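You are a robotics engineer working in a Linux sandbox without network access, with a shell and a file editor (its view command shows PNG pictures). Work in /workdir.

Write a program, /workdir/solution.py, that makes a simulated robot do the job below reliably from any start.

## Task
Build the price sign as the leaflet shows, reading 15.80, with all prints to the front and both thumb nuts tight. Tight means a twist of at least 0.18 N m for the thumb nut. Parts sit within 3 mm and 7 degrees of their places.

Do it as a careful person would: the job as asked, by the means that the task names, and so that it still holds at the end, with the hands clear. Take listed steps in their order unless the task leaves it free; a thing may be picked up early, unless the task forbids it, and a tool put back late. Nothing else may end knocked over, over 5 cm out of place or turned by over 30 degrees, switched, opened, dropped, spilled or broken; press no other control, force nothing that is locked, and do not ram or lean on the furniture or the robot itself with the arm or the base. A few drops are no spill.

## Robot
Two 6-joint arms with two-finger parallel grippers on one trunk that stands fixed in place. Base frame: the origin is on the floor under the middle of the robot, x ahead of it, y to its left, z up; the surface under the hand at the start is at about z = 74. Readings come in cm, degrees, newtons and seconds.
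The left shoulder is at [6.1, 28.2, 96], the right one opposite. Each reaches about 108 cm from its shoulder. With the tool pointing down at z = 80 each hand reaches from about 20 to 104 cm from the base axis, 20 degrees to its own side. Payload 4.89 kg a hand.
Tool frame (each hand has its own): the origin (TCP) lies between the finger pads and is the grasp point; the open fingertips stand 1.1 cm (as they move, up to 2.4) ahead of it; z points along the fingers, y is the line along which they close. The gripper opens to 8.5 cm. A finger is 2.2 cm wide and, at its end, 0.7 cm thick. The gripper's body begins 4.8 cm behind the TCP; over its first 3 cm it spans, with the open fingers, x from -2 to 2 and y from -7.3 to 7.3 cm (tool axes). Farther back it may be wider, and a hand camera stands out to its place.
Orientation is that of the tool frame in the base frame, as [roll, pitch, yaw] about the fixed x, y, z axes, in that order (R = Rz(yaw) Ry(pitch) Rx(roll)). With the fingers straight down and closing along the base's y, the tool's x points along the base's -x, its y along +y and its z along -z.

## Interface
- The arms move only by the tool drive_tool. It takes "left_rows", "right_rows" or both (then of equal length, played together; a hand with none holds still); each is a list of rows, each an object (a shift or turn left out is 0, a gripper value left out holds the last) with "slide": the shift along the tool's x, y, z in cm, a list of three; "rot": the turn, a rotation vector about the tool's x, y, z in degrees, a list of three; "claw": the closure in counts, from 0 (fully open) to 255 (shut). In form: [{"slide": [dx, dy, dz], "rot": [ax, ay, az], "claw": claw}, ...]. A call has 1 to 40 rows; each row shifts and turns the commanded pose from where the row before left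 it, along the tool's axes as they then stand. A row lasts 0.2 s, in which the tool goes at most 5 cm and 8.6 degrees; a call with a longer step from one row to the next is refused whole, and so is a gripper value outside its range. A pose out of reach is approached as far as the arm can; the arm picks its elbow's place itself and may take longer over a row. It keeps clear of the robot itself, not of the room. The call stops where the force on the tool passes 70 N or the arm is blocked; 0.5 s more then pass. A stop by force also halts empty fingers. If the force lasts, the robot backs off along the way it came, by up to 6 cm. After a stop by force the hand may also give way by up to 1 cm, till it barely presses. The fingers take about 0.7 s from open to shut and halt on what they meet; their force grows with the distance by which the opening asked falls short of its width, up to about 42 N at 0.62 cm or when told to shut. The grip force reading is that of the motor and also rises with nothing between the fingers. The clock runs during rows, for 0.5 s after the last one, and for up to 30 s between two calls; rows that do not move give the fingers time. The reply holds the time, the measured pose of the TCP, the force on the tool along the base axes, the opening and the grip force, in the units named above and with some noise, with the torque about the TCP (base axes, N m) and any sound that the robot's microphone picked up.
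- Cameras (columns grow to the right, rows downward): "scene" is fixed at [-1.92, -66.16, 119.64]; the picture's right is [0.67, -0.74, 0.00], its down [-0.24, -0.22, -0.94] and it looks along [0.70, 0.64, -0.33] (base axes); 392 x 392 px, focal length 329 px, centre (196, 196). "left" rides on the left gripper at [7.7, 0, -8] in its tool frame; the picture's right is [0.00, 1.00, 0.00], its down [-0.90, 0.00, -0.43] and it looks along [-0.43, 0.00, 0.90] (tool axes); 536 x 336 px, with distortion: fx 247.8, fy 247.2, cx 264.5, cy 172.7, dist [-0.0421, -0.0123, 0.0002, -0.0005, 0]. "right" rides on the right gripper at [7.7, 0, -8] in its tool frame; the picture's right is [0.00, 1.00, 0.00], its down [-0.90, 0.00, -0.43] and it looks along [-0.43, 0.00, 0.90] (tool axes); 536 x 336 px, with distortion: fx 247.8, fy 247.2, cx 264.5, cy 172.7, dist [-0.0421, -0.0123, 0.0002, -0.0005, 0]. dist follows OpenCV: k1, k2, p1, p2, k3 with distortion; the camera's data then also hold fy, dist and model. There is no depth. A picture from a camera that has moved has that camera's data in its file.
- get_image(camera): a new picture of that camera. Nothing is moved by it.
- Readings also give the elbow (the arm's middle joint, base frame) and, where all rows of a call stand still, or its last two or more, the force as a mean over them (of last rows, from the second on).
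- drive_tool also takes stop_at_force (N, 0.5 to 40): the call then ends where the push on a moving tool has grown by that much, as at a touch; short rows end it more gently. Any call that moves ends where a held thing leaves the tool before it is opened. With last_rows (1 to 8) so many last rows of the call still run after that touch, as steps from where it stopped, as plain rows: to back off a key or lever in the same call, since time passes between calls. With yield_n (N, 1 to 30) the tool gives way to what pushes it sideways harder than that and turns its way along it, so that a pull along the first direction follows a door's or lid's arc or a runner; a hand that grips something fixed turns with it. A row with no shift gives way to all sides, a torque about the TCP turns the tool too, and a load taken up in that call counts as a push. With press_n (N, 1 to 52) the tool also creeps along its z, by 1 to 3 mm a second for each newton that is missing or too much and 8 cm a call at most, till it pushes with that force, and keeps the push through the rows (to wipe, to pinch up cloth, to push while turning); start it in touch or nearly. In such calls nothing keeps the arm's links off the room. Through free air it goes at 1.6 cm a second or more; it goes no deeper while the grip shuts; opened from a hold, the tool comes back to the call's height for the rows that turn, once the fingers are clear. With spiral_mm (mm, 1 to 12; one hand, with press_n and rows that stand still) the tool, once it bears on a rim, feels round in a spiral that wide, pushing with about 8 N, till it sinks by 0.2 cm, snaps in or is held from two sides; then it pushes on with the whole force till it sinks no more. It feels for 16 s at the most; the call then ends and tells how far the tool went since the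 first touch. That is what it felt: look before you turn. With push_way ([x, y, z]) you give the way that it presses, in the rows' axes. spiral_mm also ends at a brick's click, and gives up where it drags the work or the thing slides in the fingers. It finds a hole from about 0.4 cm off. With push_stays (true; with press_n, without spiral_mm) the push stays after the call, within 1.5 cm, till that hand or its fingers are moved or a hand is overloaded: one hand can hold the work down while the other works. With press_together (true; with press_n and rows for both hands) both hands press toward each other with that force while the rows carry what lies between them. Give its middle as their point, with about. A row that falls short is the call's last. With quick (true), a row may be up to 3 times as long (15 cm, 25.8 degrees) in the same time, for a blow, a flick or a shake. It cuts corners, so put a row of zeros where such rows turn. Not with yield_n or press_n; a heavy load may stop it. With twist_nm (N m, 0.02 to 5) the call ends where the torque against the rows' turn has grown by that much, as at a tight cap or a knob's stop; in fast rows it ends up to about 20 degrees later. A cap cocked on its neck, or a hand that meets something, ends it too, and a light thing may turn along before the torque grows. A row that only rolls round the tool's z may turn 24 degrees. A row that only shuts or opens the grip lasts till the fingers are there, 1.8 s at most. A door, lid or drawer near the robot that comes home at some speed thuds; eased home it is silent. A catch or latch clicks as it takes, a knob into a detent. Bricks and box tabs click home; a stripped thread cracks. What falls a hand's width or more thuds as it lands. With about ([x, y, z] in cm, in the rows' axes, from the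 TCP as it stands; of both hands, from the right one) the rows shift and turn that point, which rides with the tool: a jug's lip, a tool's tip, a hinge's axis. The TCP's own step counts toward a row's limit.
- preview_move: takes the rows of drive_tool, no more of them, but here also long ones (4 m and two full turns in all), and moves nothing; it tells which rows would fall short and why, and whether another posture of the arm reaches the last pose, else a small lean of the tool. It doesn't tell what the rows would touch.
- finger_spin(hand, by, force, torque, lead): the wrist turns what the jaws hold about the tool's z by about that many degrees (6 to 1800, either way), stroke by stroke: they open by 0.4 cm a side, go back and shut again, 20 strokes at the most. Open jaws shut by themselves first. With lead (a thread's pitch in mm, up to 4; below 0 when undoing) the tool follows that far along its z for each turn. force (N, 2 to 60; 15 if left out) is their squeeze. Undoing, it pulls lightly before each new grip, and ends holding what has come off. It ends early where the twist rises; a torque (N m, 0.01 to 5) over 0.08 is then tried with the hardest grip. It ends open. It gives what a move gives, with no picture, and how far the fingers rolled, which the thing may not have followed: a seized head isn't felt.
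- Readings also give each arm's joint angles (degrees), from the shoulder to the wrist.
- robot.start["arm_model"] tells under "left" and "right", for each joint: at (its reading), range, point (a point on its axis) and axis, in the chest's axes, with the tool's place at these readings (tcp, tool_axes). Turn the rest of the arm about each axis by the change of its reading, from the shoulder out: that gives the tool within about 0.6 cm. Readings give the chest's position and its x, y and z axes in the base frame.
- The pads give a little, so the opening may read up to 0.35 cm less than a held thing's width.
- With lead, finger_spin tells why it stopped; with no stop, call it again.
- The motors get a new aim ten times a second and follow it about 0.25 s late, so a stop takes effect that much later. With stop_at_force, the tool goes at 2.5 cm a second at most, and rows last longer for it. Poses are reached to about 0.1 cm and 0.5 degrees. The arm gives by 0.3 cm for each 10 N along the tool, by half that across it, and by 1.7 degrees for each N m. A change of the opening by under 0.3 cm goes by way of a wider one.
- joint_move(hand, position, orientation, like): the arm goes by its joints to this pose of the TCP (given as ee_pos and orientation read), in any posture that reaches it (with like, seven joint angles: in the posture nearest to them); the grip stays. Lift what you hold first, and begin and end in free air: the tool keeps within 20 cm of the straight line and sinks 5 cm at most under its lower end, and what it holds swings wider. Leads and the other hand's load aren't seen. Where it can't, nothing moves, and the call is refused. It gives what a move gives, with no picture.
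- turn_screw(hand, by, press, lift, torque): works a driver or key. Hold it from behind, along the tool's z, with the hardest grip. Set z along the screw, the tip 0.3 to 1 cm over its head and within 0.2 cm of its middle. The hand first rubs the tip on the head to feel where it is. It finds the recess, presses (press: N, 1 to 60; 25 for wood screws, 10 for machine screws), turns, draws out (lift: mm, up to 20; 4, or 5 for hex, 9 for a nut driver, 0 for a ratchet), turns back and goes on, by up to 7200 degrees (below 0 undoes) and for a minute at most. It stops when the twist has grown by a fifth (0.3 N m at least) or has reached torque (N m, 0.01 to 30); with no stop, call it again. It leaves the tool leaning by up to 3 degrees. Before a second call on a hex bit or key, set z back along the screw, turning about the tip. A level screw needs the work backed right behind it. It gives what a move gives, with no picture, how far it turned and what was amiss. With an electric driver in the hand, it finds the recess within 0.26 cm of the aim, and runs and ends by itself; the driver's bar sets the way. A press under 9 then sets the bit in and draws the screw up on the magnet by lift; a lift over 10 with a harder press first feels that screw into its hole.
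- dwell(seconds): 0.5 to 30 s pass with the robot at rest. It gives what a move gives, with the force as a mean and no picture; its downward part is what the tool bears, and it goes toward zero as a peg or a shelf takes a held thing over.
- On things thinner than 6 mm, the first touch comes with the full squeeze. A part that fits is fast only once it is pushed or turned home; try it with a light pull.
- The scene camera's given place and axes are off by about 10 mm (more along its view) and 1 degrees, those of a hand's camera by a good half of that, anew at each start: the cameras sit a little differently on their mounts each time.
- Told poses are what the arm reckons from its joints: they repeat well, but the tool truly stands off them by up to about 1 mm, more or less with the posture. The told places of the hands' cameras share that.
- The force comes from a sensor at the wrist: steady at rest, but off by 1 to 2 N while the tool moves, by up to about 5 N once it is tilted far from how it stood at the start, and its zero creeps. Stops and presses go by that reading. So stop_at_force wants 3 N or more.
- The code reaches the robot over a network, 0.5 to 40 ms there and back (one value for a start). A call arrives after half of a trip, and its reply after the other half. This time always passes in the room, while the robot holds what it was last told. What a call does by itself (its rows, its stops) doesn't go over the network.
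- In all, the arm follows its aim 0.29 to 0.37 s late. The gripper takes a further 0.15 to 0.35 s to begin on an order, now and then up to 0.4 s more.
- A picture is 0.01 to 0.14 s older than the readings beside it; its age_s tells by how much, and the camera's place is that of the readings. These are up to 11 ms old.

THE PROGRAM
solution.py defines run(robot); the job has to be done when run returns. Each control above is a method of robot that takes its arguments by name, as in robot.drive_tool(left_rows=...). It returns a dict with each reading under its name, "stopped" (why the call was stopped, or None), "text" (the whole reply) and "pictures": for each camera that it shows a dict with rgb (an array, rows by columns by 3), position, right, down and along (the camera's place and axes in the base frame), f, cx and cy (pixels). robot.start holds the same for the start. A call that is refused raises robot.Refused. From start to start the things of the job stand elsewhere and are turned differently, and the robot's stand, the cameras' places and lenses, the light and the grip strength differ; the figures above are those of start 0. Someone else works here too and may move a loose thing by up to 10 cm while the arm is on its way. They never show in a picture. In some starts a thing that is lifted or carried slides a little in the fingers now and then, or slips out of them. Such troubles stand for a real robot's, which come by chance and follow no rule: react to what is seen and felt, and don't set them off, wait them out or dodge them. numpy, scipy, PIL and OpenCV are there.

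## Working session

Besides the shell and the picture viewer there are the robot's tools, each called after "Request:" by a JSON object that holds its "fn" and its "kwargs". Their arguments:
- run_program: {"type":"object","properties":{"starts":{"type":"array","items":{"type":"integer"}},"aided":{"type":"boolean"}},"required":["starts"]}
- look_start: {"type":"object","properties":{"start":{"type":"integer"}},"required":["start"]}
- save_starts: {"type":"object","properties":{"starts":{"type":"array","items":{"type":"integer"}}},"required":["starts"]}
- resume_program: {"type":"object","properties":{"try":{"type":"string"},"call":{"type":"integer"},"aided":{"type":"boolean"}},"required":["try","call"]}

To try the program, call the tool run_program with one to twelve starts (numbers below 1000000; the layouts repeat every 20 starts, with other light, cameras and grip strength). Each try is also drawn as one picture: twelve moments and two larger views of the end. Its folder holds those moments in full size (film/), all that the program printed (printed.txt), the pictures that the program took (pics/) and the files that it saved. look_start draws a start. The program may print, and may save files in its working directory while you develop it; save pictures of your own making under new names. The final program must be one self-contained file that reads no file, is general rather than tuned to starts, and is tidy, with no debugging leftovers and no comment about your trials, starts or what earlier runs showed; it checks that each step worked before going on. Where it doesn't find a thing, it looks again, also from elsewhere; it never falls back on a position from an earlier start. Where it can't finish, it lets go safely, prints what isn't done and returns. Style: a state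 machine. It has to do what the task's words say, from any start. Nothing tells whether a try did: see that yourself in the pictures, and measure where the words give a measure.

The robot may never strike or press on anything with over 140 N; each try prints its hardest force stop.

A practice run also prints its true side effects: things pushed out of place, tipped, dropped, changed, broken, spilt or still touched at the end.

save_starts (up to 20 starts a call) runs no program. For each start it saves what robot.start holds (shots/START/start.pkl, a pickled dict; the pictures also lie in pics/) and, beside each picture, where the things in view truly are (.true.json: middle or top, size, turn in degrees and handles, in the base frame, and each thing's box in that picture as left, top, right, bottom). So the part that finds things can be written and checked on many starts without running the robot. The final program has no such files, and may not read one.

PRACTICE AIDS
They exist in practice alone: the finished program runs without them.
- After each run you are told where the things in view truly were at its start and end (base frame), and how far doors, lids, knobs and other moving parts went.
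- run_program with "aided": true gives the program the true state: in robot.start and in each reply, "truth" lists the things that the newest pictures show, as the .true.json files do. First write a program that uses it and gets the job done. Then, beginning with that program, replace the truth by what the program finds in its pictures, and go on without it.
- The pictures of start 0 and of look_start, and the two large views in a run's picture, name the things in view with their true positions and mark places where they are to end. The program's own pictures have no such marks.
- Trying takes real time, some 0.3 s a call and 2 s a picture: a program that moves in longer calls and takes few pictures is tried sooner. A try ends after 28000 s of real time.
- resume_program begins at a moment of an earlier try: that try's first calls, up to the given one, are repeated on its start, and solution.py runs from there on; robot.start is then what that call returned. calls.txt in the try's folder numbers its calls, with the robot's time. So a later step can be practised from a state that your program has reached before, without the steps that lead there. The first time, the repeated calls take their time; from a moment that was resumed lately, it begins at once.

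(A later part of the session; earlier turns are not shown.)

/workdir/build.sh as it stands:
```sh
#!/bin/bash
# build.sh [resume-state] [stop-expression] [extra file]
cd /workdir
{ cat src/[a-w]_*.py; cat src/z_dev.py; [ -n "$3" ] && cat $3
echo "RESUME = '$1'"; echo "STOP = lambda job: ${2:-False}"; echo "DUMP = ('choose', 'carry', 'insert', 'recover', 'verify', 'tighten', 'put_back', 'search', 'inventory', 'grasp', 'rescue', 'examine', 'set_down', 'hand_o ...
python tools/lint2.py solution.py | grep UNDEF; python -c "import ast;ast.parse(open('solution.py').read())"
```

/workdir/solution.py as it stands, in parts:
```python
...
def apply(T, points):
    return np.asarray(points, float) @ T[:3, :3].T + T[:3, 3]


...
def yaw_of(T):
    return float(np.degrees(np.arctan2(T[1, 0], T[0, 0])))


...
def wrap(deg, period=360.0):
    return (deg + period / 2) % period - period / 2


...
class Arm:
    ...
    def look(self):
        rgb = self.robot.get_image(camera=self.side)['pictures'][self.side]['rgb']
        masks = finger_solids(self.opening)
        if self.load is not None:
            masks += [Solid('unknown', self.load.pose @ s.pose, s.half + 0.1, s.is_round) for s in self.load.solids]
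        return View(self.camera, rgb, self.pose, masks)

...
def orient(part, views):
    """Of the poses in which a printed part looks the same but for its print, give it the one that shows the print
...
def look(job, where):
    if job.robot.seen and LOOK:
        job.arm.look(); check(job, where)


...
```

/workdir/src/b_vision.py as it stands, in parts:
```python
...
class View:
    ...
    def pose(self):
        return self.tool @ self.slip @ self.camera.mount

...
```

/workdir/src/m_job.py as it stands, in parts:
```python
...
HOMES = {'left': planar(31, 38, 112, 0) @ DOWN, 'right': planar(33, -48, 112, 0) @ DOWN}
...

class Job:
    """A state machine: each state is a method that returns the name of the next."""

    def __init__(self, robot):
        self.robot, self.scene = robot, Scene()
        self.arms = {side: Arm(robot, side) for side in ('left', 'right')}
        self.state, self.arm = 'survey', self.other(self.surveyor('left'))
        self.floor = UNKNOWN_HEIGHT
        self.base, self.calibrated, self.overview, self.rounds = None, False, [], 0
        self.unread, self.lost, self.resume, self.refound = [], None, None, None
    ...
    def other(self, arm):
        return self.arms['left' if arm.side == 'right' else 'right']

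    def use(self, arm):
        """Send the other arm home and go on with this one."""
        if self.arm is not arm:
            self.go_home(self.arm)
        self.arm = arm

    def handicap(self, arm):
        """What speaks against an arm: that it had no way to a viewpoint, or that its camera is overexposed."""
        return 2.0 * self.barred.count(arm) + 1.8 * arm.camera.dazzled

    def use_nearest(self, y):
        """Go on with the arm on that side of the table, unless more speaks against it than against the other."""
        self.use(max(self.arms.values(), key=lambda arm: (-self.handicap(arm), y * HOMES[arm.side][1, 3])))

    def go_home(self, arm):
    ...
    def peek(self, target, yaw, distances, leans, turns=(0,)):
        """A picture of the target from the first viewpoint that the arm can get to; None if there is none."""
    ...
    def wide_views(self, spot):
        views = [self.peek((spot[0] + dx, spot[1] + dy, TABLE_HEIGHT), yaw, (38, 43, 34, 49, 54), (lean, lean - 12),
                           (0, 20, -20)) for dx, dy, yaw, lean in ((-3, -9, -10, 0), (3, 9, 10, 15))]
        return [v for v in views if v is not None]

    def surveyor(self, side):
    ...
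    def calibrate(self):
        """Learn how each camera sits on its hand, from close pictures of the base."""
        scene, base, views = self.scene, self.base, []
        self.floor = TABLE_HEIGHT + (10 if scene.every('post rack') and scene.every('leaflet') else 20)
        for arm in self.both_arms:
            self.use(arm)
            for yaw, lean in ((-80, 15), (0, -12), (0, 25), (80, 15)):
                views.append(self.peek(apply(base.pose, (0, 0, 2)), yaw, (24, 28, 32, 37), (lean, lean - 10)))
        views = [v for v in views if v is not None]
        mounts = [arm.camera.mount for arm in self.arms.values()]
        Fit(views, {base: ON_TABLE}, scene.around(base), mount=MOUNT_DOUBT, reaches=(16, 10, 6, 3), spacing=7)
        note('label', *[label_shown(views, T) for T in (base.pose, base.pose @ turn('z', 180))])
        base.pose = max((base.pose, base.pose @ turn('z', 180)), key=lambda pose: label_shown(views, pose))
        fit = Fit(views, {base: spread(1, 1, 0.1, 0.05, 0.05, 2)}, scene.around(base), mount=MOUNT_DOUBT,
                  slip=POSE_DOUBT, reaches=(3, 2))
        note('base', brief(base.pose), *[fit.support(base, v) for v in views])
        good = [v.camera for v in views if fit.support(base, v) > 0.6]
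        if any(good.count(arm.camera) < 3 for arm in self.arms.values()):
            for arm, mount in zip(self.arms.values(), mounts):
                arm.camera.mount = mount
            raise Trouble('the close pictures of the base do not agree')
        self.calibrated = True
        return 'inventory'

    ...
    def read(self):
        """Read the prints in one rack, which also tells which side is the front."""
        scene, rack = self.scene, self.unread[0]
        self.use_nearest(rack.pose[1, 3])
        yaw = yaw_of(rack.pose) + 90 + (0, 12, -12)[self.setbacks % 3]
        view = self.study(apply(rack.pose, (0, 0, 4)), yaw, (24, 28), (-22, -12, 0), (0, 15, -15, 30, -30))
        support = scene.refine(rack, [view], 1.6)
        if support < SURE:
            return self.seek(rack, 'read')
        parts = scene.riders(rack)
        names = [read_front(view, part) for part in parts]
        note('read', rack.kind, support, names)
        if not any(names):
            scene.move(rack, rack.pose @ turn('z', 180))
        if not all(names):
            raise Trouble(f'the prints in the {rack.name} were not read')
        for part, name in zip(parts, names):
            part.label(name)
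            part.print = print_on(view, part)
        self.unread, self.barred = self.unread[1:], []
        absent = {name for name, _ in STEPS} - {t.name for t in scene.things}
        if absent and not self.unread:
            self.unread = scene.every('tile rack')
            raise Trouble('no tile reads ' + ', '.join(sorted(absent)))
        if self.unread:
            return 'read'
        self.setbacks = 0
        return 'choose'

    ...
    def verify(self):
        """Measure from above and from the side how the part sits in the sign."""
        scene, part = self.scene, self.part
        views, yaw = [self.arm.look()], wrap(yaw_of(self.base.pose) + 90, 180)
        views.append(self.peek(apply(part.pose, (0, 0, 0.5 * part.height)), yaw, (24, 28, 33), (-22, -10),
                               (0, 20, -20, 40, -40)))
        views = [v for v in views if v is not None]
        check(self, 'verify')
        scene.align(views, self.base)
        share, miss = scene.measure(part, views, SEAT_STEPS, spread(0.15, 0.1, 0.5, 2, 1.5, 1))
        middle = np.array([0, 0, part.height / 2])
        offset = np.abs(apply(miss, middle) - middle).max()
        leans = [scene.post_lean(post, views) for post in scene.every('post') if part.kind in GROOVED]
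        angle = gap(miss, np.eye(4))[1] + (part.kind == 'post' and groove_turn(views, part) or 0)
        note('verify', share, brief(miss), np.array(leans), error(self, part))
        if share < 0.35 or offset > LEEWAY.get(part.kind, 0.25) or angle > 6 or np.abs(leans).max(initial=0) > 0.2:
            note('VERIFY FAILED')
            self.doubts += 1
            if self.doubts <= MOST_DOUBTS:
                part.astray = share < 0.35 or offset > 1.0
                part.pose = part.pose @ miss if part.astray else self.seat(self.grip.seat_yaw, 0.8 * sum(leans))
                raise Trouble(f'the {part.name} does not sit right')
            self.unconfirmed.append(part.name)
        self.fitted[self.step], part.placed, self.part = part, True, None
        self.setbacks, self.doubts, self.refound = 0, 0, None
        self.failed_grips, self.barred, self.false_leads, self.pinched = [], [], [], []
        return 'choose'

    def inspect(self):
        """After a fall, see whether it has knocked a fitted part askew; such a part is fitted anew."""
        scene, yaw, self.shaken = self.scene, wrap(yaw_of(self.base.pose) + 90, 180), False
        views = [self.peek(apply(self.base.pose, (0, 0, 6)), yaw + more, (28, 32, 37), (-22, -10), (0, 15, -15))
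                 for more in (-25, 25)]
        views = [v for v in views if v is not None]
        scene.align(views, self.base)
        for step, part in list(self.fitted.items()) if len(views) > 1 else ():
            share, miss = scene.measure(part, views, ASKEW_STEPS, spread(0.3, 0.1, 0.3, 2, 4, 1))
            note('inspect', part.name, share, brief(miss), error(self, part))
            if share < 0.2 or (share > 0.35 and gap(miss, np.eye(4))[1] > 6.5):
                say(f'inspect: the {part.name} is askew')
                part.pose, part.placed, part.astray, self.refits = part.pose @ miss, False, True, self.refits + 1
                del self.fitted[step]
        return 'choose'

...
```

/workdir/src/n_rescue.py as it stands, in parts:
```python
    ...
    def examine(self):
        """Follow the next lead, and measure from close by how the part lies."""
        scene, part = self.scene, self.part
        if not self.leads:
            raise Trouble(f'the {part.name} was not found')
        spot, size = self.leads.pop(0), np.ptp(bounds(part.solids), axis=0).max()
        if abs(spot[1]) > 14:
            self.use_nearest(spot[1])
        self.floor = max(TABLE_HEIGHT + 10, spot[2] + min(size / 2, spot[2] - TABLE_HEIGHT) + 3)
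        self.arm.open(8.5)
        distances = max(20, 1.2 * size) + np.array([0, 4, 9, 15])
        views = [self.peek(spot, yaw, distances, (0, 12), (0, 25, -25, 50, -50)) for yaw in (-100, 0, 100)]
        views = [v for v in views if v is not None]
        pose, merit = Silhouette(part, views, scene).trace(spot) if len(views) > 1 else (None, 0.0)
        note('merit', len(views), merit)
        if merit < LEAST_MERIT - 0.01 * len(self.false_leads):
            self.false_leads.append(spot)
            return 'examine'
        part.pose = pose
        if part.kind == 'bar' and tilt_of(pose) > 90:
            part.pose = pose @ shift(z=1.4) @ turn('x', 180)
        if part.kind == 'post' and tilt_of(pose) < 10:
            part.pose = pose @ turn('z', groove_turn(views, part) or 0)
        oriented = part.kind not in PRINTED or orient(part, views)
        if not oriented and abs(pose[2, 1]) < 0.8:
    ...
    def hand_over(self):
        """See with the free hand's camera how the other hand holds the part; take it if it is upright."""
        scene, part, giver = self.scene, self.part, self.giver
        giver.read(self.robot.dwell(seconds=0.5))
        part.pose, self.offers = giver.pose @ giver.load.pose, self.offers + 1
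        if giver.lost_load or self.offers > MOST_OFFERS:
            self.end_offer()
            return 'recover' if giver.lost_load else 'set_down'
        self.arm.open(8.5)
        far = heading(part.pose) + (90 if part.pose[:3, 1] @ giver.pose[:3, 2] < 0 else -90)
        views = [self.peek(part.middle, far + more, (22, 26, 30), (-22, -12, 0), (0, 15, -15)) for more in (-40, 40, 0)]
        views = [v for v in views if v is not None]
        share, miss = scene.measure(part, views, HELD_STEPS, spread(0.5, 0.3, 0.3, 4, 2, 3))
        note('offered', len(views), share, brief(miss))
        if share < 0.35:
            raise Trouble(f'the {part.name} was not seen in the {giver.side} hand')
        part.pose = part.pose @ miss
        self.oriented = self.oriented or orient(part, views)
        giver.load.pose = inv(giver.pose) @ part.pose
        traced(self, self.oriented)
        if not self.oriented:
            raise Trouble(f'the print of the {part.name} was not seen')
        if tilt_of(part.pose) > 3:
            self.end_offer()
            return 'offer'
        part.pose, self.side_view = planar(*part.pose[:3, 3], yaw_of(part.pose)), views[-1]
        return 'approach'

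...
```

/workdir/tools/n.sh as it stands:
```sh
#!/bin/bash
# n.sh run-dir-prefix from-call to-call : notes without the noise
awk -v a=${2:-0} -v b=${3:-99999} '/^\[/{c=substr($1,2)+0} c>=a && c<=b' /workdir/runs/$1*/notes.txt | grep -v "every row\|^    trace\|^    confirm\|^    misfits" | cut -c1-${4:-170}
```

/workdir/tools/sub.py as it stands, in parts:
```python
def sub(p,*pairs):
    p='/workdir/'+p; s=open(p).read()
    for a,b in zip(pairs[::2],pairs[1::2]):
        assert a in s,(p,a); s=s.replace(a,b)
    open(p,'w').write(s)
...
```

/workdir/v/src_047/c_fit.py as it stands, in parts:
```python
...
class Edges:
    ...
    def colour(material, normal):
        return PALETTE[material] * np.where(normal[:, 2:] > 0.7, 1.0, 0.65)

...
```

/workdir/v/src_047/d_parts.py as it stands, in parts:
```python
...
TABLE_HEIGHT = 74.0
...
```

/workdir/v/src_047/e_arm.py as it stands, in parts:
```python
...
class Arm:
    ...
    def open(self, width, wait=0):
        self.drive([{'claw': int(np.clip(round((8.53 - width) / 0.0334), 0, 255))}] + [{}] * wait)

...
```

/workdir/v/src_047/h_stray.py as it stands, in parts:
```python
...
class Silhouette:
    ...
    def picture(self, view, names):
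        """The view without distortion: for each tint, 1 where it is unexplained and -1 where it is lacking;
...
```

Request:
{"fn": "run_program", "kwargs": {"starts": [226,232,235,236], "aided": true}}

```text
start 226: the program ran to its end; ended at 997 s after 677 calls; force stops 0; side effects: none; picture: runs/049_start226/film.png
truly, at the start (base frame, cm): sign base middle [63.0, 4.1, 76.2], turned -82.0 degrees; number one tile middle [44.9, 34.4, 78.3], turned -115.0 degrees; number five tile middle [59.7, 29.5, 78.3], turned -106.0 degrees; decimal point tile middle [42.1, 28.5, 78.3], turned -115.0 degrees; number eight tile middle [65.2, 48.5, 78.3], turned -106.0 degrees; number zero tile middle [47.7, 40.4, 78.3], turned -115.0 degrees; unit tile middle [63.4, 42.2, 78.3], turned -106.0 degrees; grooved post middle [39.2, -19.5, 84.0], turned -84.0 degrees; grooved post middle [39.9, -26.5, 84.0], turned 96.0 degrees; middle bar middle [43.8, 3.9, 74.7], turned 138.0 degrees; name board middle [73.2, -31.0, 78.4], turned -105.0 degrees; top rail middle [76.1, 12.4, 75.3], turned -83.0 degrees; offer star middle [76.7, 36.5, 79.2], turned -57.0 degrees; thumb nut middle [55.8, -22.5, 74.8], turned 48.0 degrees; thumb nut middle [56.5, -16.7, 74.8], turned -71.0 degrees; number six tile middle [50.5, 46.4, 78.3], turned -115.0 degrees
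truly, at the end (base frame, cm): sign base middle [63.0, 4.1, 76.2], turned -82.0 degrees; number one tile middle [61.6, 13.9, 79.1], turned -82.0 degrees; number five tile middle [62.1, 9.8, 79.1], turned -82.0 degrees; decimal point tile middle [62.6, 6.6, 79.1], turned -82.0 degrees; number eight tile middle [63.1, 3.5, 79.1], turned -82.0 degrees; number zero tile middle [63.7, -0.6, 79.1], turned -82.0 degrees; unit tile middle [64.3, -5.1, 79.1], turned -82.0 degrees; grooved post middle [61.1, 17.2, 84.8], turned -82.0 degrees; grooved post middle [64.9, -9.1, 84.8], turned 98.0 degrees; middle bar middle [63.0, 4.0, 83.5], turned 98.0 degrees; name board middle [73.2, -31.0, 78.4], turned -105.0 degrees; top rail middle [76.1, 12.4, 75.3], turned -83.0 degrees; offer star middle [76.7, 36.5, 79.2], turned -57.0 degrees; thumb nut middle [55.8, -22.5, 74.8], turned 48.0 degrees; thumb nut middle [56.5, -16.7, 74.8], turned -71.0 degrees; number six tile middle [50.5, 46.4, 78.3], turned -115.0 degrees
DAZZLED right
find: the board rack is not where it was
find: the board rack is not where it was
examine: the board was not found
examine: the board was not found
examine: the board was not found
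examine: the board was not found
examine: the board was not found
examine: the board was not found
examine: the board was not found
examine: the board was not found
examine: the board was not found
examine: the board was not found
examine: the board was not found
Not done; still to be fitted: board, rail, nut, nut, star
step 9 calls 677 pictures 168 real 740 own 169 clock 997.4

start 232: the program ran to its end; ended at 1434 s after 750 calls; force stops 0; side effects: none; picture: runs/049_start232/film.png
truly, at the start (base frame, cm): sign base middle [48.4, 0.6, 76.2], turned -85.0 degrees; number one tile middle [48.1, 31.2, 78.3], turned -76.0 degrees; number five tile middle [62.0, 14.1, 78.3], turned -95.0 degrees; decimal point tile middle [49.7, 24.8, 78.3], turned -76.0 degrees; number eight tile middle [63.8, 33.8, 78.3], turned -95.0 degrees; number zero tile middle [46.5, 37.6, 78.3], turned -76.0 degrees; unit tile middle [63.3, 27.3, 78.3], turned -95.0 degrees; grooved post middle [44.8, -34.5, 84.0], turned -127.0 degrees; grooved post middle [40.6, -40.2, 84.0], turned 53.0 degrees; middle bar middle [79.5, 0.3, 74.7], turned -85.0 degrees; name board middle [61.3, -22.1, 78.4], turned -85.0 degrees; top rail middle [74.3, -4.0, 75.3], turned 90.0 degrees; offer star middle [76.4, 20.2, 79.2], turned -103.0 degrees; thumb nut middle [36.5, -16.0, 74.8], turned -41.0 degrees; thumb nut middle [48.4, -25.3, 74.8], turned 136.0 degrees; number six tile middle [44.9, 44.0, 78.3], turned -76.0 degrees
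truly, at the end (base frame, cm): sign base middle [48.4, 0.6, 76.2], turned -85.0 degrees; number one tile middle [47.6, 10.4, 79.1], turned -85.0 degrees; number five tile middle [47.9, 6.3, 79.1], turned -86.0 degrees; decimal point tile middle [48.1, 3.1, 79.1], turned -85.0 degrees; number eight tile middle [48.4, 0.0, 79.1], turned -85.0 degrees; number zero tile middle [48.8, -4.1, 79.1], turned -86.0 degrees; unit tile middle [49.2, -8.6, 79.1], turned -85.0 degrees; grooved post middle [47.3, 13.8, 84.8], turned -88.0 degrees; grooved post middle [49.5, -12.6, 84.8], turned 93.0 degrees; middle bar middle [48.4, 0.6, 83.5], turned -85.0 degrees; name board middle [48.4, 0.6, 87.8], turned -85.0 degrees; top rail middle [48.5, 0.6, 92.9], turned 94.0 degrees; offer star middle [48.5, 0.7, 97.2], turned -85.0 degrees; thumb nut middle [47.3, 13.8, 93.6], turned -119.0 degrees; thumb nut middle [49.5, -12.6, 93.6], turned 84.0 degrees; number six tile middle [44.9, 44.0, 78.3], turned -76.0 degrees
DAZZLED right
EVENT 433 insert bar inserted: bar held err -0.06 0.01 -0.24 yaw -0.3 tilt 0 [82.8, 84.2] open 1.81
EVENT 457 carry board carried: board held err -0.02 0.05 -0.67 yaw -0.1 tilt 0 [97.0, 104.2] open 0.41
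carry: the part slipped out of the fingers
TRACED 656 star at [78.7 17.8 76.1] tilt 112 True err [-0.02  0.08 -0.11] tilt 113
offer: the left arm has no free way to the other hand
TRACED 695 star at [70.5  0.5 74.2] tilt 90 True err [0.06 0.03 0.01] tilt 90
TRACED 715 star at [ 64.   10.1 105.4] tilt 0 True err [-0.02 -0.    0.05] tilt 0
EVENT 734 carry star carried: star held err 0.01 -0.02 -0.48 yaw -0.1 tilt 1 [97.2, 106.1] open 0.41
The sign is built, and both nuts are tight.
step 14 calls 750 pictures 136 real 1032 own 51 clock 1433.5

start 235: the program ran to its end; ended at 1283 s after 648 calls; force stops 0; side effects: none; picture: runs/049_start235/film.png
truly, at the start (base frame, cm): sign base middle [57.1, 7.7, 76.2], turned -81.0 degrees; number one tile middle [36.9, 29.4, 78.3], turned -112.0 degrees; number five tile middle [64.0, 33.4, 78.3], turned -92.0 degrees; decimal point tile middle [34.4, 23.2, 78.3], turned -112.0 degrees; number eight tile middle [64.8, 53.2, 78.3], turned -92.0 degrees; number zero tile middle [39.4, 35.5, 78.3], turned -112.0 degrees; unit tile middle [64.6, 46.6, 78.3], turned -92.0 degrees; grooved post middle [47.9, -29.2, 84.0], turned -53.0 degrees; grooved post middle [52.1, -34.8, 84.0], turned 127.0 degrees; middle bar middle [36.5, 3.5, 74.7], turned -84.0 degrees; name board middle [73.1, -24.6, 78.4], turned -71.0 degrees; top rail middle [73.4, 8.1, 75.3], turned 66.0 degrees; offer star middle [77.6, 37.6, 79.2], turned -75.0 degrees; thumb nut middle [43.0, -1.3, 74.8], turned -33.0 degrees; thumb nut middle [53.9, -11.9, 74.8], turned -166.0 degrees; number three tile middle [64.3, 40.0, 78.3], turned -92.0 degrees
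truly, at the end (base frame, cm): sign base middle [57.1, 7.7, 76.2], turned -81.0 degrees; number one tile middle [55.5, 17.4, 79.1], turned -81.0 degrees; number five tile middle [56.1, 13.4, 79.1], turned -82.0 degrees; decimal point tile middle [56.6, 10.2, 79.1], turned -81.0 degrees; number eight tile middle [57.1, 7.0, 79.1], turned -81.0 degrees; number zero tile middle [57.8, 3.0, 79.1], turned -81.0 degrees; unit tile middle [58.4, -1.4, 79.1], turned -81.0 degrees; grooved post middle [55.0, 20.8, 84.8], turned -83.0 degrees; grooved post middle [59.1, -5.4, 84.8], turned 97.0 degrees; middle bar middle [57.1, 7.7, 83.5], turned -81.0 degrees; name board middle [57.0, 7.7, 87.8], turned -81.0 degrees; top rail middle [57.1, 7.7, 92.9], turned -81.0 degrees; offer star middle [57.1, 7.7, 97.2], turned -81.0 degrees; thumb nut middle [55.0, 20.8, 93.6], turned -107.0 degrees; thumb nut middle [59.1, -5.4, 93.6], turned 166.0 degrees; number six tile middle [41.8, 41.6, 78.3], turned -112.0 degrees
DAZZLED right
grasp: the fingers did not close on the bar
find: the bar is not where it was
approach: the left hand has no free way to the bar
TRACED 338 bar at [27.5  4.1 74.6] tilt 0 True err [-0.   -0.07  0.06] tilt 0
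TRACED 368 bar at [ 40.9 -21.   74.6] tilt 0 True err [ 0.06 -0.05  0.06] tilt 0
The sign is built, and both nuts are tight.
step 14 calls 648 pictures 133 real 954 own 35 clock 1282.6

start 236: the program ran to its end; ended at 1421 s after 733 calls; force stops 0; side effects: none; picture: runs/049_start236/film.png
truly, at the start (base frame, cm): sign base middle [63.5, 4.0, 76.2], turned -92.0 degrees; number one tile middle [38.9, 27.9, 78.3], turned -111.0 degrees; number five tile middle [60.8, 27.9, 78.3], turned -87.0 degrees; decimal point tile middle [36.6, 21.8, 78.3], turned -111.0 degrees; number eight tile middle [59.8, 47.6, 78.3], turned -87.0 degrees; number zero tile middle [41.2, 34.1, 78.3], turned -111.0 degrees; unit tile middle [60.2, 41.0, 78.3], turned -87.0 degrees; grooved post middle [48.6, -26.3, 84.0], turned -95.0 degrees; grooved post middle [48.0, -33.3, 84.0], turned 85.0 degrees; middle bar middle [43.3, 2.8, 74.7], turned 27.0 degrees; name board middle [66.6, -29.0, 78.4], turned -83.0 degrees; top rail middle [73.4, 10.5, 75.3], turned 94.0 degrees; offer star middle [74.1, 31.9, 79.2], turned -104.0 degrees; thumb nut middle [37.0, -7.7, 74.8], turned 57.0 degrees; thumb nut middle [47.2, -19.4, 74.8], turned 47.0 degrees; number six tile middle [43.6, 40.3, 78.3], turned -111.0 degrees
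truly, at the end (base frame, cm): sign base middle [63.5, 4.0, 76.2], turned -92.0 degrees; number one tile middle [63.5, 13.9, 79.1], turned -92.0 degrees; number five tile middle [63.7, 9.7, 79.1], turned -93.0 degrees; decimal point tile middle [63.5, 6.5, 79.1], turned -92.0 degrees; number eight tile middle [63.4, 3.3, 79.1], turned -92.0 degrees; number zero tile middle [63.3, -0.8, 79.1], turned -92.0 degrees; unit tile middle [63.1, -5.3, 79.1], turned -92.0 degrees; grooved post middle [64.0, 17.2, 84.8], turned -94.0 degrees; grooved post middle [63.0, -9.3, 84.8], turned 86.0 degrees; middle bar middle [63.5, 3.9, 83.5], turned 88.0 degrees; name board middle [63.4, 4.0, 87.8], turned -92.0 degrees; top rail middle [63.6, 4.0, 92.9], turned 88.0 degrees; offer star middle [63.5, 3.9, 97.2], turned -92.0 degrees; thumb nut middle [64.0, 17.2, 93.6], turned -21.0 degrees; thumb nut middle [63.0, -9.3, 93.6], turned 12.0 degrees; number six tile middle [43.6, 40.3, 78.3], turned -111.0 degrees
DAZZLED right
EVENT 102 grasp 5 lifted: 5 held err -0.28 0.04 -0.62 yaw -0.2 tilt 12 [76.9, 84.4] open 0.88
EVENT 114 insert 5 inserted: 5 held err -0.31 -0.01 0.30 yaw 0.0 tilt 12 [75.6, 83.1] open 0.92
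EVENT 124 insert 5 inserted: 1  err -0.09 -0.33 0.00 yaw 0.1 tilt 7 [75.6, 82.6] open 0.92
EVENT 133 insert 5 inserted: 5 held err -0.16 0.08 0.30 yaw 0.3 tilt 15 [75.6, 83.2] open 0.92
EVENT 144 insert 5 inserted: 5 held err -0.19 0.07 0.30 yaw 0.3 tilt 15 [75.6, 83.2] open 0.92
insert: the 5 does not go in
EVENT 173 approach 5 above: 5  err -0.96 0.02 0.00 yaw 0.7 tilt 0 [74.8, 81.8] open 3.23
EVENT 323 grasp post lifted: post held err -0.10 0.07 -1.94 yaw 0.2 tilt 0 [76.9, 95.3] open 1.99
EVENT 326 carry post carried: post held err -0.04 0.05 -2.19 yaw 0.1 tilt 0 [84.1, 102.5] open 1.99
insert: the part slipped out of the fingers
TRACED 354 post at [66.9 17.  84.8] tilt 0 True err [-0.    0.04  0.04] tilt 0
EVENT 407 insert post inserted: post held err -0.00 -0.01 -0.26 yaw -0.1 tilt 0 [75.6, 94.0] open 1.99
grasp: the fingers did not close on the bar
find: the bar is not where it was
carry: the base is not where it was
The sign is built, and both nuts are tight.
step 14 calls 733 pictures 146 real 1041 own 35 clock 1420.7
```

```bash
cd /workdir; grep -n "choose" runs/049_start226/notes.txt | sed -n 9,14p; tools/n.sh 049_start226 300 420 200 | grep -A200 "choose" | head -70
```

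```text
149:[286] 437s choose 
163:[359] 528s choose 
169:[370] 540s choose board
175:[379] 546s choose board
205:[394] 572s choose board
235:[417] 605s choose board
[359] 528s choose 
[361] 532s find board
    found right 0.43 err 0.05 0.08 0.00 yaw -0.7 tilt 0
    SETBACK find the board rack is not where it was
[364] 536s search board
    search board rack True [(np.float64(0.48), array([  73.25,  -30.94, -104.8 ])), (np.float64(0.15), array([  73.05,  -31.66, -104.78])), (np.float64(0.39), array([  73.87,  -28.57, -104.73]))] err 
[370] 540s choose board
[370] 540s find board
    found right 0.37 err 0.06 0.09 0.00 yaw -0.7 tilt 0
    SETBACK find the board rack is not where it was
[373] 542s search board
    search board rack True [(np.float64(0.52), array([  73.23,  -30.91, -104.84])), (np.float64(0.41), array([  73.9 ,  -28.36, -104.82])), (np.float64(0.17), array([  73.09,  -31.44, -104.8 ]))] err 
[379] 546s choose board
[379] 546s recover board
    leads [ 66.2  -56.25  76.37   0.26] [ 78.43 -33.02  91.11   0.16] [ 77.84 -35.74  90.85   0.15] [ 75.99 -48.15  86.02   0.13] [ 81.6  -44.1   83.51   0.13] [ 58.2  -30.96 102.52   0.05]
[387] 555s examine board
    merit 0 0.0
[390] 564s examine board
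    merit 0 0.0
[391] 566s examine board
    merit 0 0.0
[392] 569s examine board
    SETBACK examine the board was not found
[392] 569s withdraw board
[394] 572s choose board
[394] 572s recover board
    leads [ 73.35 -42.53  80.91   0.18] [ 29.7   13.84 106.28   0.02] [ 29.78  12.22 106.94  -0.01] [ 36.28 -36.06  99.98  -0.02] [ 32.88 -37.02 101.39  -0.04] [ 32.85 -37.03 107.05  -0.09]
[412] 587s examine board
    merit 0 0.0
[413] 596s examine board
    merit 0 0.0
[414] 599s examine board
    merit 0 0.0
[415] 602s examine board
    SETBACK examine the board was not found
[415] 602s withdraw board
[417] 605s choose board
[417] 605s recover board
    leads [ 33.59 -59.88  78.56   0.24] [ 56.5  -31.21  85.5    0.1 ] [ 37.57 -52.91  82.92   0.06] [ 58.75 -13.96  98.87   0.03] [ 30.62 -42.75  91.7   -0.02] [ 32.68 -32.21 107.39  -0.05]
```

```bash
cd /workdir; cat src/c_fit.py
```

```text
# ---------------------------------------------------------------- fitting shapes to edges

class Body:
    """A rigid thing: its solids and its pose."""

    def __init__(self, solids, pose):
        self.solids, self.pose = solids, pose


class Edges:
    """The edges that a body should show in a view, and where the picture has them."""

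    def __init__(self, view, body, others, spacing=4.0, clear=2.2):
        self.view, self.body = view, body
        pose, eye = body.pose, view.pose[:3, 3]
        points, ways = [np.empty((0, 3))], [np.empty((0, 3))]
        for solid in body.solids:
            if solid.material != UNKNOWN:
                local = apply(inv(pose @ solid.pose), eye)
                p, w = outline(solid, local, spacing * np.linalg.norm(local) / view.camera.focal[0])
                points.append(apply(solid.pose, p))
                ways.append(w @ solid.pose[:3, :3].T)
        self.points, self.ways = np.vstack(points), np.vstack(ways)
        self.contrast = np.zeros((len(self.points), 3))
        self.sides = np.zeros((len(self.points), 2), int)
        at, across = self.project()
        depth = apply(inv(view.pose) @ pose, self.points)[:, 2]
        keep = view.camera.inside(at, 4) & (depth > 2)
        self.select(keep)
        at, across, depth = at[keep], across[keep], depth[keep]
        placed = [(b.pose, s) for b in [body] + list(others) for s in b.solids]
        placed += [(view.tool @ view.slip, s) for s in view.masks]
        probes = at[:, None] + across[:, None] * np.array([-clear, -0.1, 0.1, clear])[:, None]
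        far, material, normal = cast(eye, view.rays(probes.reshape(-1, 2)), placed)
        far, material, normal = far.reshape(-1, 4), material.reshape(-1, 4), normal.reshape(-1, 4, 3)
        material[(material == MIRROR) & (normal[..., 2] > 0.7)] = STEEL
        self.sides = material[:, 1:3]
        self.contrast = edge_contrast(material[:, 1], normal[:, 1], material[:, 2], normal[:, 2])
        crease = material[:, 1] == material[:, 2]
        plain = [(material[:, i] == material[:, j]) & (((normal[:, i] * normal[:, j]).sum(1) > 0.9) | ~crease)
                 for i, j in ((0, 1), (2, 3))]
        visible = np.abs(far[:, 1:3].min(1) - depth) < 0.1
        self.select(plain[0] & plain[1] & visible & (material != UNKNOWN).all(1) & self.contrast.any(1))
        self.found = np.zeros((len(self.points), 2))
        self.across = np.zeros((len(self.points), 2))
        self.strength = np.zeros(len(self.points))

    def select(self, keep):
        for name in ('points', 'ways', 'contrast', 'sides'):
            setattr(self, name, getattr(self, name)[keep])

    def project(self):
        T = inv(self.view.pose) @ self.body.pose
        at = self.view.camera.pixels(apply(T, self.points))
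        way = self.view.camera.pixels(apply(T, self.points + 0.01 * self.ways)) - at
        way /= np.linalg.norm(way, axis=1, keepdims=True) + 1e-12
        return at, np.c_[-way[:, 1], way[:, 0]]

    def search(self, reach):
        """Look across each edge, reach pixels either way, for the step in colour."""
        if not len(self.points):
            return
        at, self.across = self.project()
        way = np.c_[self.across[:, 1], -self.across[:, 0]]
        t = np.arange(-reach - 1.5, reach + 1.6, 0.5)
        line = at[:, None] + t[:, None] * self.across[:, None]
        rgb = sum(self.view.sample(line + s * way[:, None]) for s in (-1.2, 0.0, 1.2)) / 3
        level = np.einsum('ntc,nc->nt', rgb, self.contrast)
        slope = level[:, 4:] + level[:, 3:-1] - level[:, 1:-3] - level[:, :-4]
        t = t[2:-2]
        peaks = (slope[:, 1:-1] >= slope[:, :-2]) & (slope[:, 1:-1] > slope[:, 2:])
        score = np.where(peaks, slope[:, 1:-1], 0) / (1 + (t[1:-1] / reach) ** 2)
        k, n = score.argmax(1) + 1, np.arange(len(at))
        a, b, c = slope[n, k - 1], slope[n, k], slope[n, k + 1]
        offset = t[k] + 0.25 * np.clip((a - c) / np.minimum(a - 2 * b + c, -1e-6), -1, 1)
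        self.found = at + offset[:, None] * self.across
        self.strength = np.where(score.max(1) > 0, np.clip((b - 6) / 24, 0, 1), 0)

    def misses(self):
        T = inv(self.view.pose) @ self.body.pose
        return ((self.view.camera.pixels(apply(T, self.points)) - self.found) * self.across).sum(1)

    def slopes(self, G):
        """How the misses change as the edges take a step in the frame G (given in the camera's frame)."""
        X = apply(inv(self.view.pose) @ self.body.pose, self.points)
        camera = self.view.camera
        g = np.stack([((camera.pixels(X + 1e-3 * e) - camera.pixels(X)) * self.across).sum(1) * 1e3
                      for e in np.eye(3)], 1) @ G[:3, :3]
        return np.c_[g, np.cross(apply(inv(G), X), g)]


def edge_contrast(first, first_normal, second, second_normal):
    """The unit colour direction that rises from the first face to the second (zero: no useful edge)."""
    def colour(material, normal):
        return PALETTE[material] * np.where(normal[:, 2:] > 0.7, 1.0, 0.65)

    a, b = colour(first, first_normal), colour(second, second_normal)
    step = b - a
    ground = PALETTE[TABLE] / np.linalg.norm(PALETTE[TABLE])
    hue = step - (step @ ground)[:, None] * ground
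    shadow_proof = np.isin([first, second], (TABLE, MIRROR)).any(0) & (np.linalg.norm(hue, axis=1) > 22)
    step = np.where(shadow_proof[:, None], hue, step)
    size = np.linalg.norm(step, axis=1, keepdims=True)
    return np.where(size > 22, step / np.maximum(size, 1e-6), 0.0)


class Fit:
    """Least squares on edges. free maps each body to the spread allowed about its present pose;
    mount and slip do the same for the cameras' mounts and for the told pose of each view.
    Known bodies stay where they are, and the others only hide things."""

    def __init__(self, views, free, others=(), known=(), mount=None, slip=None, reaches=(6, 3, 2), spacing=4.0):
        self.unknowns = [(body, 'pose', s) for body, s in free.items()]
        if mount is not None:
            self.unknowns += [(c, 'mount', mount) for c in {id(v.camera): v.camera for v in views}.values()]
        if slip is not None:
            self.unknowns += [(v, 'slip', slip) for v in views]
        self.priors = [getattr(thing, name) for thing, name, _ in self.unknowns]
        self.edges, bodies = [], [*free, *known]
        for reach in reaches:
            self.edges = [Edges(v, b, [o for o in [*bodies, *others] if o is not b], spacing)
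                          for v in views for b in bodies]
            for e in self.edges:
                e.search(reach)
            for scale in (0.6, 0.35, 0.25):
                self.improve(max(0.35, reach * scale))

    def improve(self, scale):
        n = 6 * len(self.unknowns)
        H, g = np.zeros((n, n)), np.zeros(n)
        for k, (thing, name, allowed) in enumerate(self.unknowns):
            rows = np.arange(6 * k, 6 * k + 6)
            H[rows, rows] = 1 / allowed ** 2
            g[rows] = frame_step(inv(self.priors[k]) @ getattr(thing, name)) / allowed ** 2
        for e in self.edges:
            if not len(e.points):
                continue
            miss, J = e.misses(), np.zeros((len(e.points), n))
            for k, (thing, _, _) in enumerate(self.unknowns):
                if thing is e.body:
                    J[:, 6 * k:6 * k + 6] = e.slopes(inv(e.view.pose) @ e.body.pose)
                elif thing is e.view.camera:
                    J[:, 6 * k:6 * k + 6] = -e.slopes(np.eye(4))
                elif thing is e.view:
                    J[:, 6 * k:6 * k + 6] = -e.slopes(inv(e.view.camera.mount))
            weight = e.strength / (1 + (miss / scale) ** 2) ** 2 / 0.6 ** 2
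            H += J.T @ (J * weight[:, None])
            g += J.T @ (miss * weight)
        step = -np.linalg.solve(H, g)
        for k, (thing, name, _) in enumerate(self.unknowns):
            setattr(thing, name, getattr(thing, name) @ step_frame(step[6 * k:6 * k + 6]))

    def tally(self, body, view=None):
        """How many of the body's edges the pictures confirm and how many they should, for its x and its y.
        Mere folds count less than changes of colour."""
        seen, expected = np.zeros(2), np.full(2, 1.0)
        for e in self.edges:
            if e.body is body and view in (None, e.view) and len(e.points):
                weight = e.slopes(inv(e.view.pose) @ body.pose)[:, :2] ** 2
                weight /= (weight.sum(1, keepdims=True) + 1e-6) * np.where(e.sides[:, :1] == e.sides[:, 1:], 4, 1)
                seen += weight[(np.abs(e.misses()) < 1.3) & (e.strength > 0.15)].sum(0)
                expected += weight.sum(0)
        return seen, expected

    def share(self, body):
        seen, expected = self.tally(body)
        return float(seen.sum() / expected.sum())

    def support(self, body, view=None):
        """The share of confirmed edges in the worse of the body's x and y, as far as these show any."""
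        seen, expected = self.tally(body, view)
        return float((seen / expected)[expected >= min(5.0, expected.max())].min())


def snap(body, views, others, steps):
    """Give the body that one of the small steps (six-vectors) after which the views show most of its edges."""
    votes = -1e-3 * np.abs(steps).sum(1)
    for view in views:
        e = Edges(view, body, others, 5.0)
        if len(e.points):
            at, across = e.project()
            T = inv(view.pose) @ body.pose
            moves = [view.camera.pixels(apply(T @ step_frame(1e-3 * unit), e.points)) - at for unit in np.eye(6)]
            spots = np.round(at + np.tensordot(steps, np.array(moves) * 1e3, 1)).astype(int)
            spots = np.clip(spots, 0, view.camera.size - 1)
            wanted = (across[:, :, None] * e.contrast[:, None, :]).reshape(-1, 6).astype(np.float32)
            rise = np.einsum('snk,nk->sn', view.gradient[spots[..., 1], spots[..., 0]], wanted)
            votes += np.clip((rise - 1.5) / 7, 0, 1).sum(1)
    body.pose = body.pose @ step_frame(steps[votes.argmax()])


def step_grid(*reaches_and_counts):
    """All steps on a grid, given as (reach, count) for each of the six freedoms."""
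    ticks = [np.linspace(-reach, reach, count) for reach, count in reaches_and_counts]
    return np.stack(np.meshgrid(*ticks), -1).reshape(-1, 6) * spread(1, 1, 1, 1, 1, 1)
```

```bash
cd /workdir; python - <<'EOF'
exec(open('/workdir/tools/sub.py').read())
sub('src/c_fit.py', '''        Mere folds count less than changes of colour."""''', '''        Mere folds count less than changes of colour, and less is expected of an overexposed picture."""''')
sub('src/c_fit.py', "                expected += weight.sum(0)\n", "                expected += weight.sum(0) * (0.7 if e.view.camera.dazzled else 1.0)\n")
sub('src/m_job.py', '''    def use_nearest(self, y):
        """Go on with the arm on that side of the table, unless more speaks against it than against the other."""
        self.use(max(self.arms.values(), key=lambda arm: (-self.handicap(arm), y * HOMES[arm.side][1, 3])))
''', '''    def arms_for(self, y):
        """Both arms; first the one against which less speaks, else that on this side of the table."""
        def rank(arm):
            return self.handicap(arm), -y * np.sign(HOMES[arm.side][1, 3]) - 14 * (arm is self.arm) * (self.part is not None)

        return sorted(self.arms.values(), key=rank)
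''')
sub('src/m_job.py', """        def rank(arm):
            return self.handicap(arm), -y * np.sign(HOMES[arm.side][1, 3]) - 14 * (arm is self.arm) * (self.part is not None)

        return sorted(self.arms.values(), key=rank)
""", """        return sorted(self.both_arms, key=lambda arm: (self.handicap(arm), -y * HOMES[arm.side][1, 3]))
""")
sub('src/m_job.py', "        self.use_nearest(rack.pose[1, 3])\n", "        self.use(self.arms_for(rack.pose[1, 3])[0])\n")
sub('src/n_rescue.py', """        if abs(spot[1]) > 14:
            self.use_nearest(spot[1])
        self.floor = max(TABLE_HEIGHT + 10, spot[2] + min(size / 2, spot[2] - TABLE_HEIGHT) + 3)
        self.arm.open(8.5)
        distances = max(20, 1.2 * size) + np.array([0, 4, 9, 15])
        views = [self.peek(spot, yaw, distances, (0, 12), (0, 25, -25, 50, -50)) for yaw in (-100, 0, 100)]
        views = [v for v in views if v is not None]
""", """        self.floor = max(TABLE_HEIGHT + 10, spot[2] + min(size / 2, spot[2] - TABLE_HEIGHT) + 3)
        distances = max(20, 1.2 * size) + np.array([0, 4, 9, 15])
        for arm in self.arms_for(spot[1] if abs(spot[1]) > 14 else 0):
            self.use(arm)
            arm.open(8.5)
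            views = taken(self.peek(spot, yaw, distances, (0, 12), (0, 25, -25, 50, -50)) for yaw in (-100, 0, 100))
            if len(views) > 1:
                break
""")
EOF
grep -n "is not None\]" src/*.py
```

```text
src/m_job.py:175:        return [v for v in views if v is not None]
src/m_job.py:318:        views = [v for v in views if v is not None]
src/m_job.py:575:        views = [v for v in views if v is not None]
src/m_job.py:602:        views = [v for v in views if v is not None]
src/n_rescue.py:60:            oriented = orient(part, [v for v in fronts if v is not None])
src/n_rescue.py:252:        views = [v for v in views if v is not None]
```

```bash
cd /workdir; python - <<'EOF'
exec(open('/workdir/tools/sub.py').read())
sub('src/m_job.py', """        views = [self.peek((spot[0] + dx, spot[1] + dy, TABLE_HEIGHT), yaw, (38, 43, 34, 49, 54), (lean, lean - 12),
                           (0, 20, -20)) for dx, dy, yaw, lean in ((-3, -9, -10, 0), (3, 9, 10, 15))]
        return [v for v in views if v is not None]
""", """        return taken(self.peek((spot[0] + dx, spot[1] + dy, TABLE_HEIGHT), yaw, (38, 43, 34, 49, 54), (lean, lean - 12),
                               (0, 20, -20)) for dx, dy, yaw, lean in ((-3, -9, -10, 0), (3, 9, 10, 15)))
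""")
sub('src/m_job.py', """            for yaw, lean in ((-80, 15), (0, -12), (0, 25), (80, 15)):
                views.append(self.peek(apply(base.pose, (0, 0, 2)), yaw, (24, 28, 32, 37), (lean, lean - 10)))
        views = [v for v in views if v is not None]
""", """            views += taken(self.peek(apply(base.pose, (0, 0, 2)), yaw, (24, 28, 32, 37), (lean, lean - 10))
                           for yaw, lean in ((-80, 15), (0, -12), (0, 25), (80, 15)))
""")
sub('src/m_job.py', """        views, yaw = [self.arm.look()], wrap(yaw_of(self.base.pose) + 90, 180)
        views.append(self.peek(apply(part.pose, (0, 0, 0.5 * part.height)), yaw, (24, 28, 33), (-22, -10),
                               (0, 20, -20, 40, -40)))
        views = [v for v in views if v is not None]
""", """        target, yaw = apply(part.pose, (0, 0, 0.5 * part.height)), wrap(yaw_of(self.base.pose) + 90, 180)
        views = taken([self.arm.look(), self.peek(target, yaw, (24, 28, 33), (-22, -10), (0, 20, -20, 40, -40))])
""")
sub('src/m_job.py', """        views = [self.peek(apply(self.base.pose, (0, 0, 6)), yaw + more, (28, 32, 37), (-22, -10), (0, 15, -15))
                 for more in (-25, 25)]
        views = [v for v in views if v is not None]
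""", """        views = taken(self.peek(apply(self.base.pose, (0, 0, 6)), yaw + more, (28, 32, 37), (-22, -10), (0, 15, -15))
                      for more in (-25, 25))
""")
sub('src/n_rescue.py', "orient(part, [v for v in fronts if v is not None])", "orient(part, taken(fronts))")
sub('src/n_rescue.py', """        views = [self.peek(part.middle, far + more, (22, 26, 30), (-22, -12, 0), (0, 15, -15)) for more in (-40, 40, 0)]
        views = [v for v in views if v is not None]
""", """        views = taken(self.peek(part.middle, far + more, (22, 26, 30), (-22, -12, 0), (0, 15, -15))
                      for more in (-40, 40, 0))
""")
sub('src/m_job.py', '''class Job:
''', '''def taken(views):
    """Those of the pictures that could be taken."""
    return [view for view in views if view is not None]


class Job:
''')
EOF
ls runs/049_start226/state_choose*; ./build.sh 049_start226/state_choose_359.pkl False | grep -v "long\|unused"; python tools/lint2.py solution.py | head -3
```

```text
runs/049_start226/state_choose_116.pkl
runs/049_start226/state_choose_144.pkl
runs/049_start226/state_choose_174.pkl
runs/049_start226/state_choose_200.pkl
runs/049_start226/state_choose_228.pkl
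runs/049_start226/state_choose_256.pkl
runs/049_start226/state_choose_286.pkl
runs/049_start226/state_choose_359.pkl
runs/049_start226/state_choose_370.pkl
runs/049_start226/state_choose_379.pkl
runs/049_start226/state_choose_394.pkl
runs/049_start226/state_choose_417.pkl
runs/049_start226/state_choose_443.pkl
runs/049_start226/state_choose_466.pkl
runs/049_start226/state_choose_498.pkl
runs/049_start226/state_choose_524.pkl
runs/049_start226/state_choose_556.pkl
runs/049_start226/state_choose_588.pkl
runs/049_start226/state_choose_60.pkl
runs/049_start226/state_choose_623.pkl
runs/049_start226/state_choose_652.pkl
runs/049_start226/state_choose_89.pkl
unused top os
unused top true_pose
unused attr told
```

Request:
{"fn": "resume_program", "kwargs": {"try": "049_start226", "call": 359, "aided": true}}

```text
start 226: the program ran to its end; ended at 1162 s after 217 calls; force stops 0; side effects: none; picture: runs/050_start226/film.png
truly, at the start (base frame, cm): sign base middle [63.0, 4.1, 76.2], turned -82.0 degrees; number one tile middle [44.9, 34.4, 78.3], turned -115.0 degrees; number five tile middle [59.7, 29.5, 78.3], turned -106.0 degrees; decimal point tile middle [42.1, 28.5, 78.3], turned -115.0 degrees; number eight tile middle [65.2, 48.5, 78.3], turned -106.0 degrees; number zero tile middle [47.7, 40.4, 78.3], turned -115.0 degrees; unit tile middle [63.4, 42.2, 78.3], turned -106.0 degrees; grooved post middle [39.2, -19.5, 84.0], turned -84.0 degrees; grooved post middle [39.9, -26.5, 84.0], turned 96.0 degrees; middle bar middle [43.8, 3.9, 74.7], turned 138.0 degrees; name board middle [73.2, -31.0, 78.4], turned -105.0 degrees; top rail middle [76.1, 12.4, 75.3], turned -83.0 degrees; offer star middle [76.7, 36.5, 79.2],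 turned -57.0 degrees; thumb nut middle [55.8, -22.5, 74.8], turned 48.0 degrees; thumb nut middle [56.5, -16.7, 74.8], turned -71.0 degrees; number six tile middle [50.5, 46.4, 78.3], turned -115.0 degrees
truly, at the end (base frame, cm): sign base middle [63.0, 4.1, 76.2], turned -82.0 degrees; number one tile middle [61.6, 13.9, 79.1], turned -82.0 degrees; number five tile middle [62.1, 9.8, 79.1], turned -82.0 degrees; decimal point tile middle [62.6, 6.6, 79.1], turned -82.0 degrees; number eight tile middle [63.1, 3.5, 79.1], turned -82.0 degrees; number zero tile middle [63.7, -0.6, 79.1], turned -82.0 degrees; unit tile middle [64.3, -5.1, 79.1], turned -82.0 degrees; grooved post middle [61.1, 17.3, 84.8], turned -83.0 degrees; grooved post middle [64.9, -9.1, 84.8], turned 96.0 degrees; middle bar middle [63.0, 4.1, 83.5], turned 98.0 degrees; name board middle [63.0, 4.2, 87.8], turned -82.0 degrees; top rail middle [63.1, 4.2, 92.9], turned -82.0 degrees; offer star middle [63.0, 4.2, 97.2], turned -82.0 degrees; thumb nut middle [64.9, -9.1, 93.6], turned -32.0 degrees; thumb nut middle [61.1, 17.3, 93.6], turned -103.0 degrees; number six tile middle [50.5, 46.4, 78.3], turned -115.0 degrees
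The sign is built, and both nuts are tight.
step 14 calls 576 pictures 35 real 465 own 5 clock 1162.2
```

```bash
cd /workdir; cp -r src v/src_050; ./build.sh '' False drops.py | grep -v "long\|unused"
```

```text
(no output)
```

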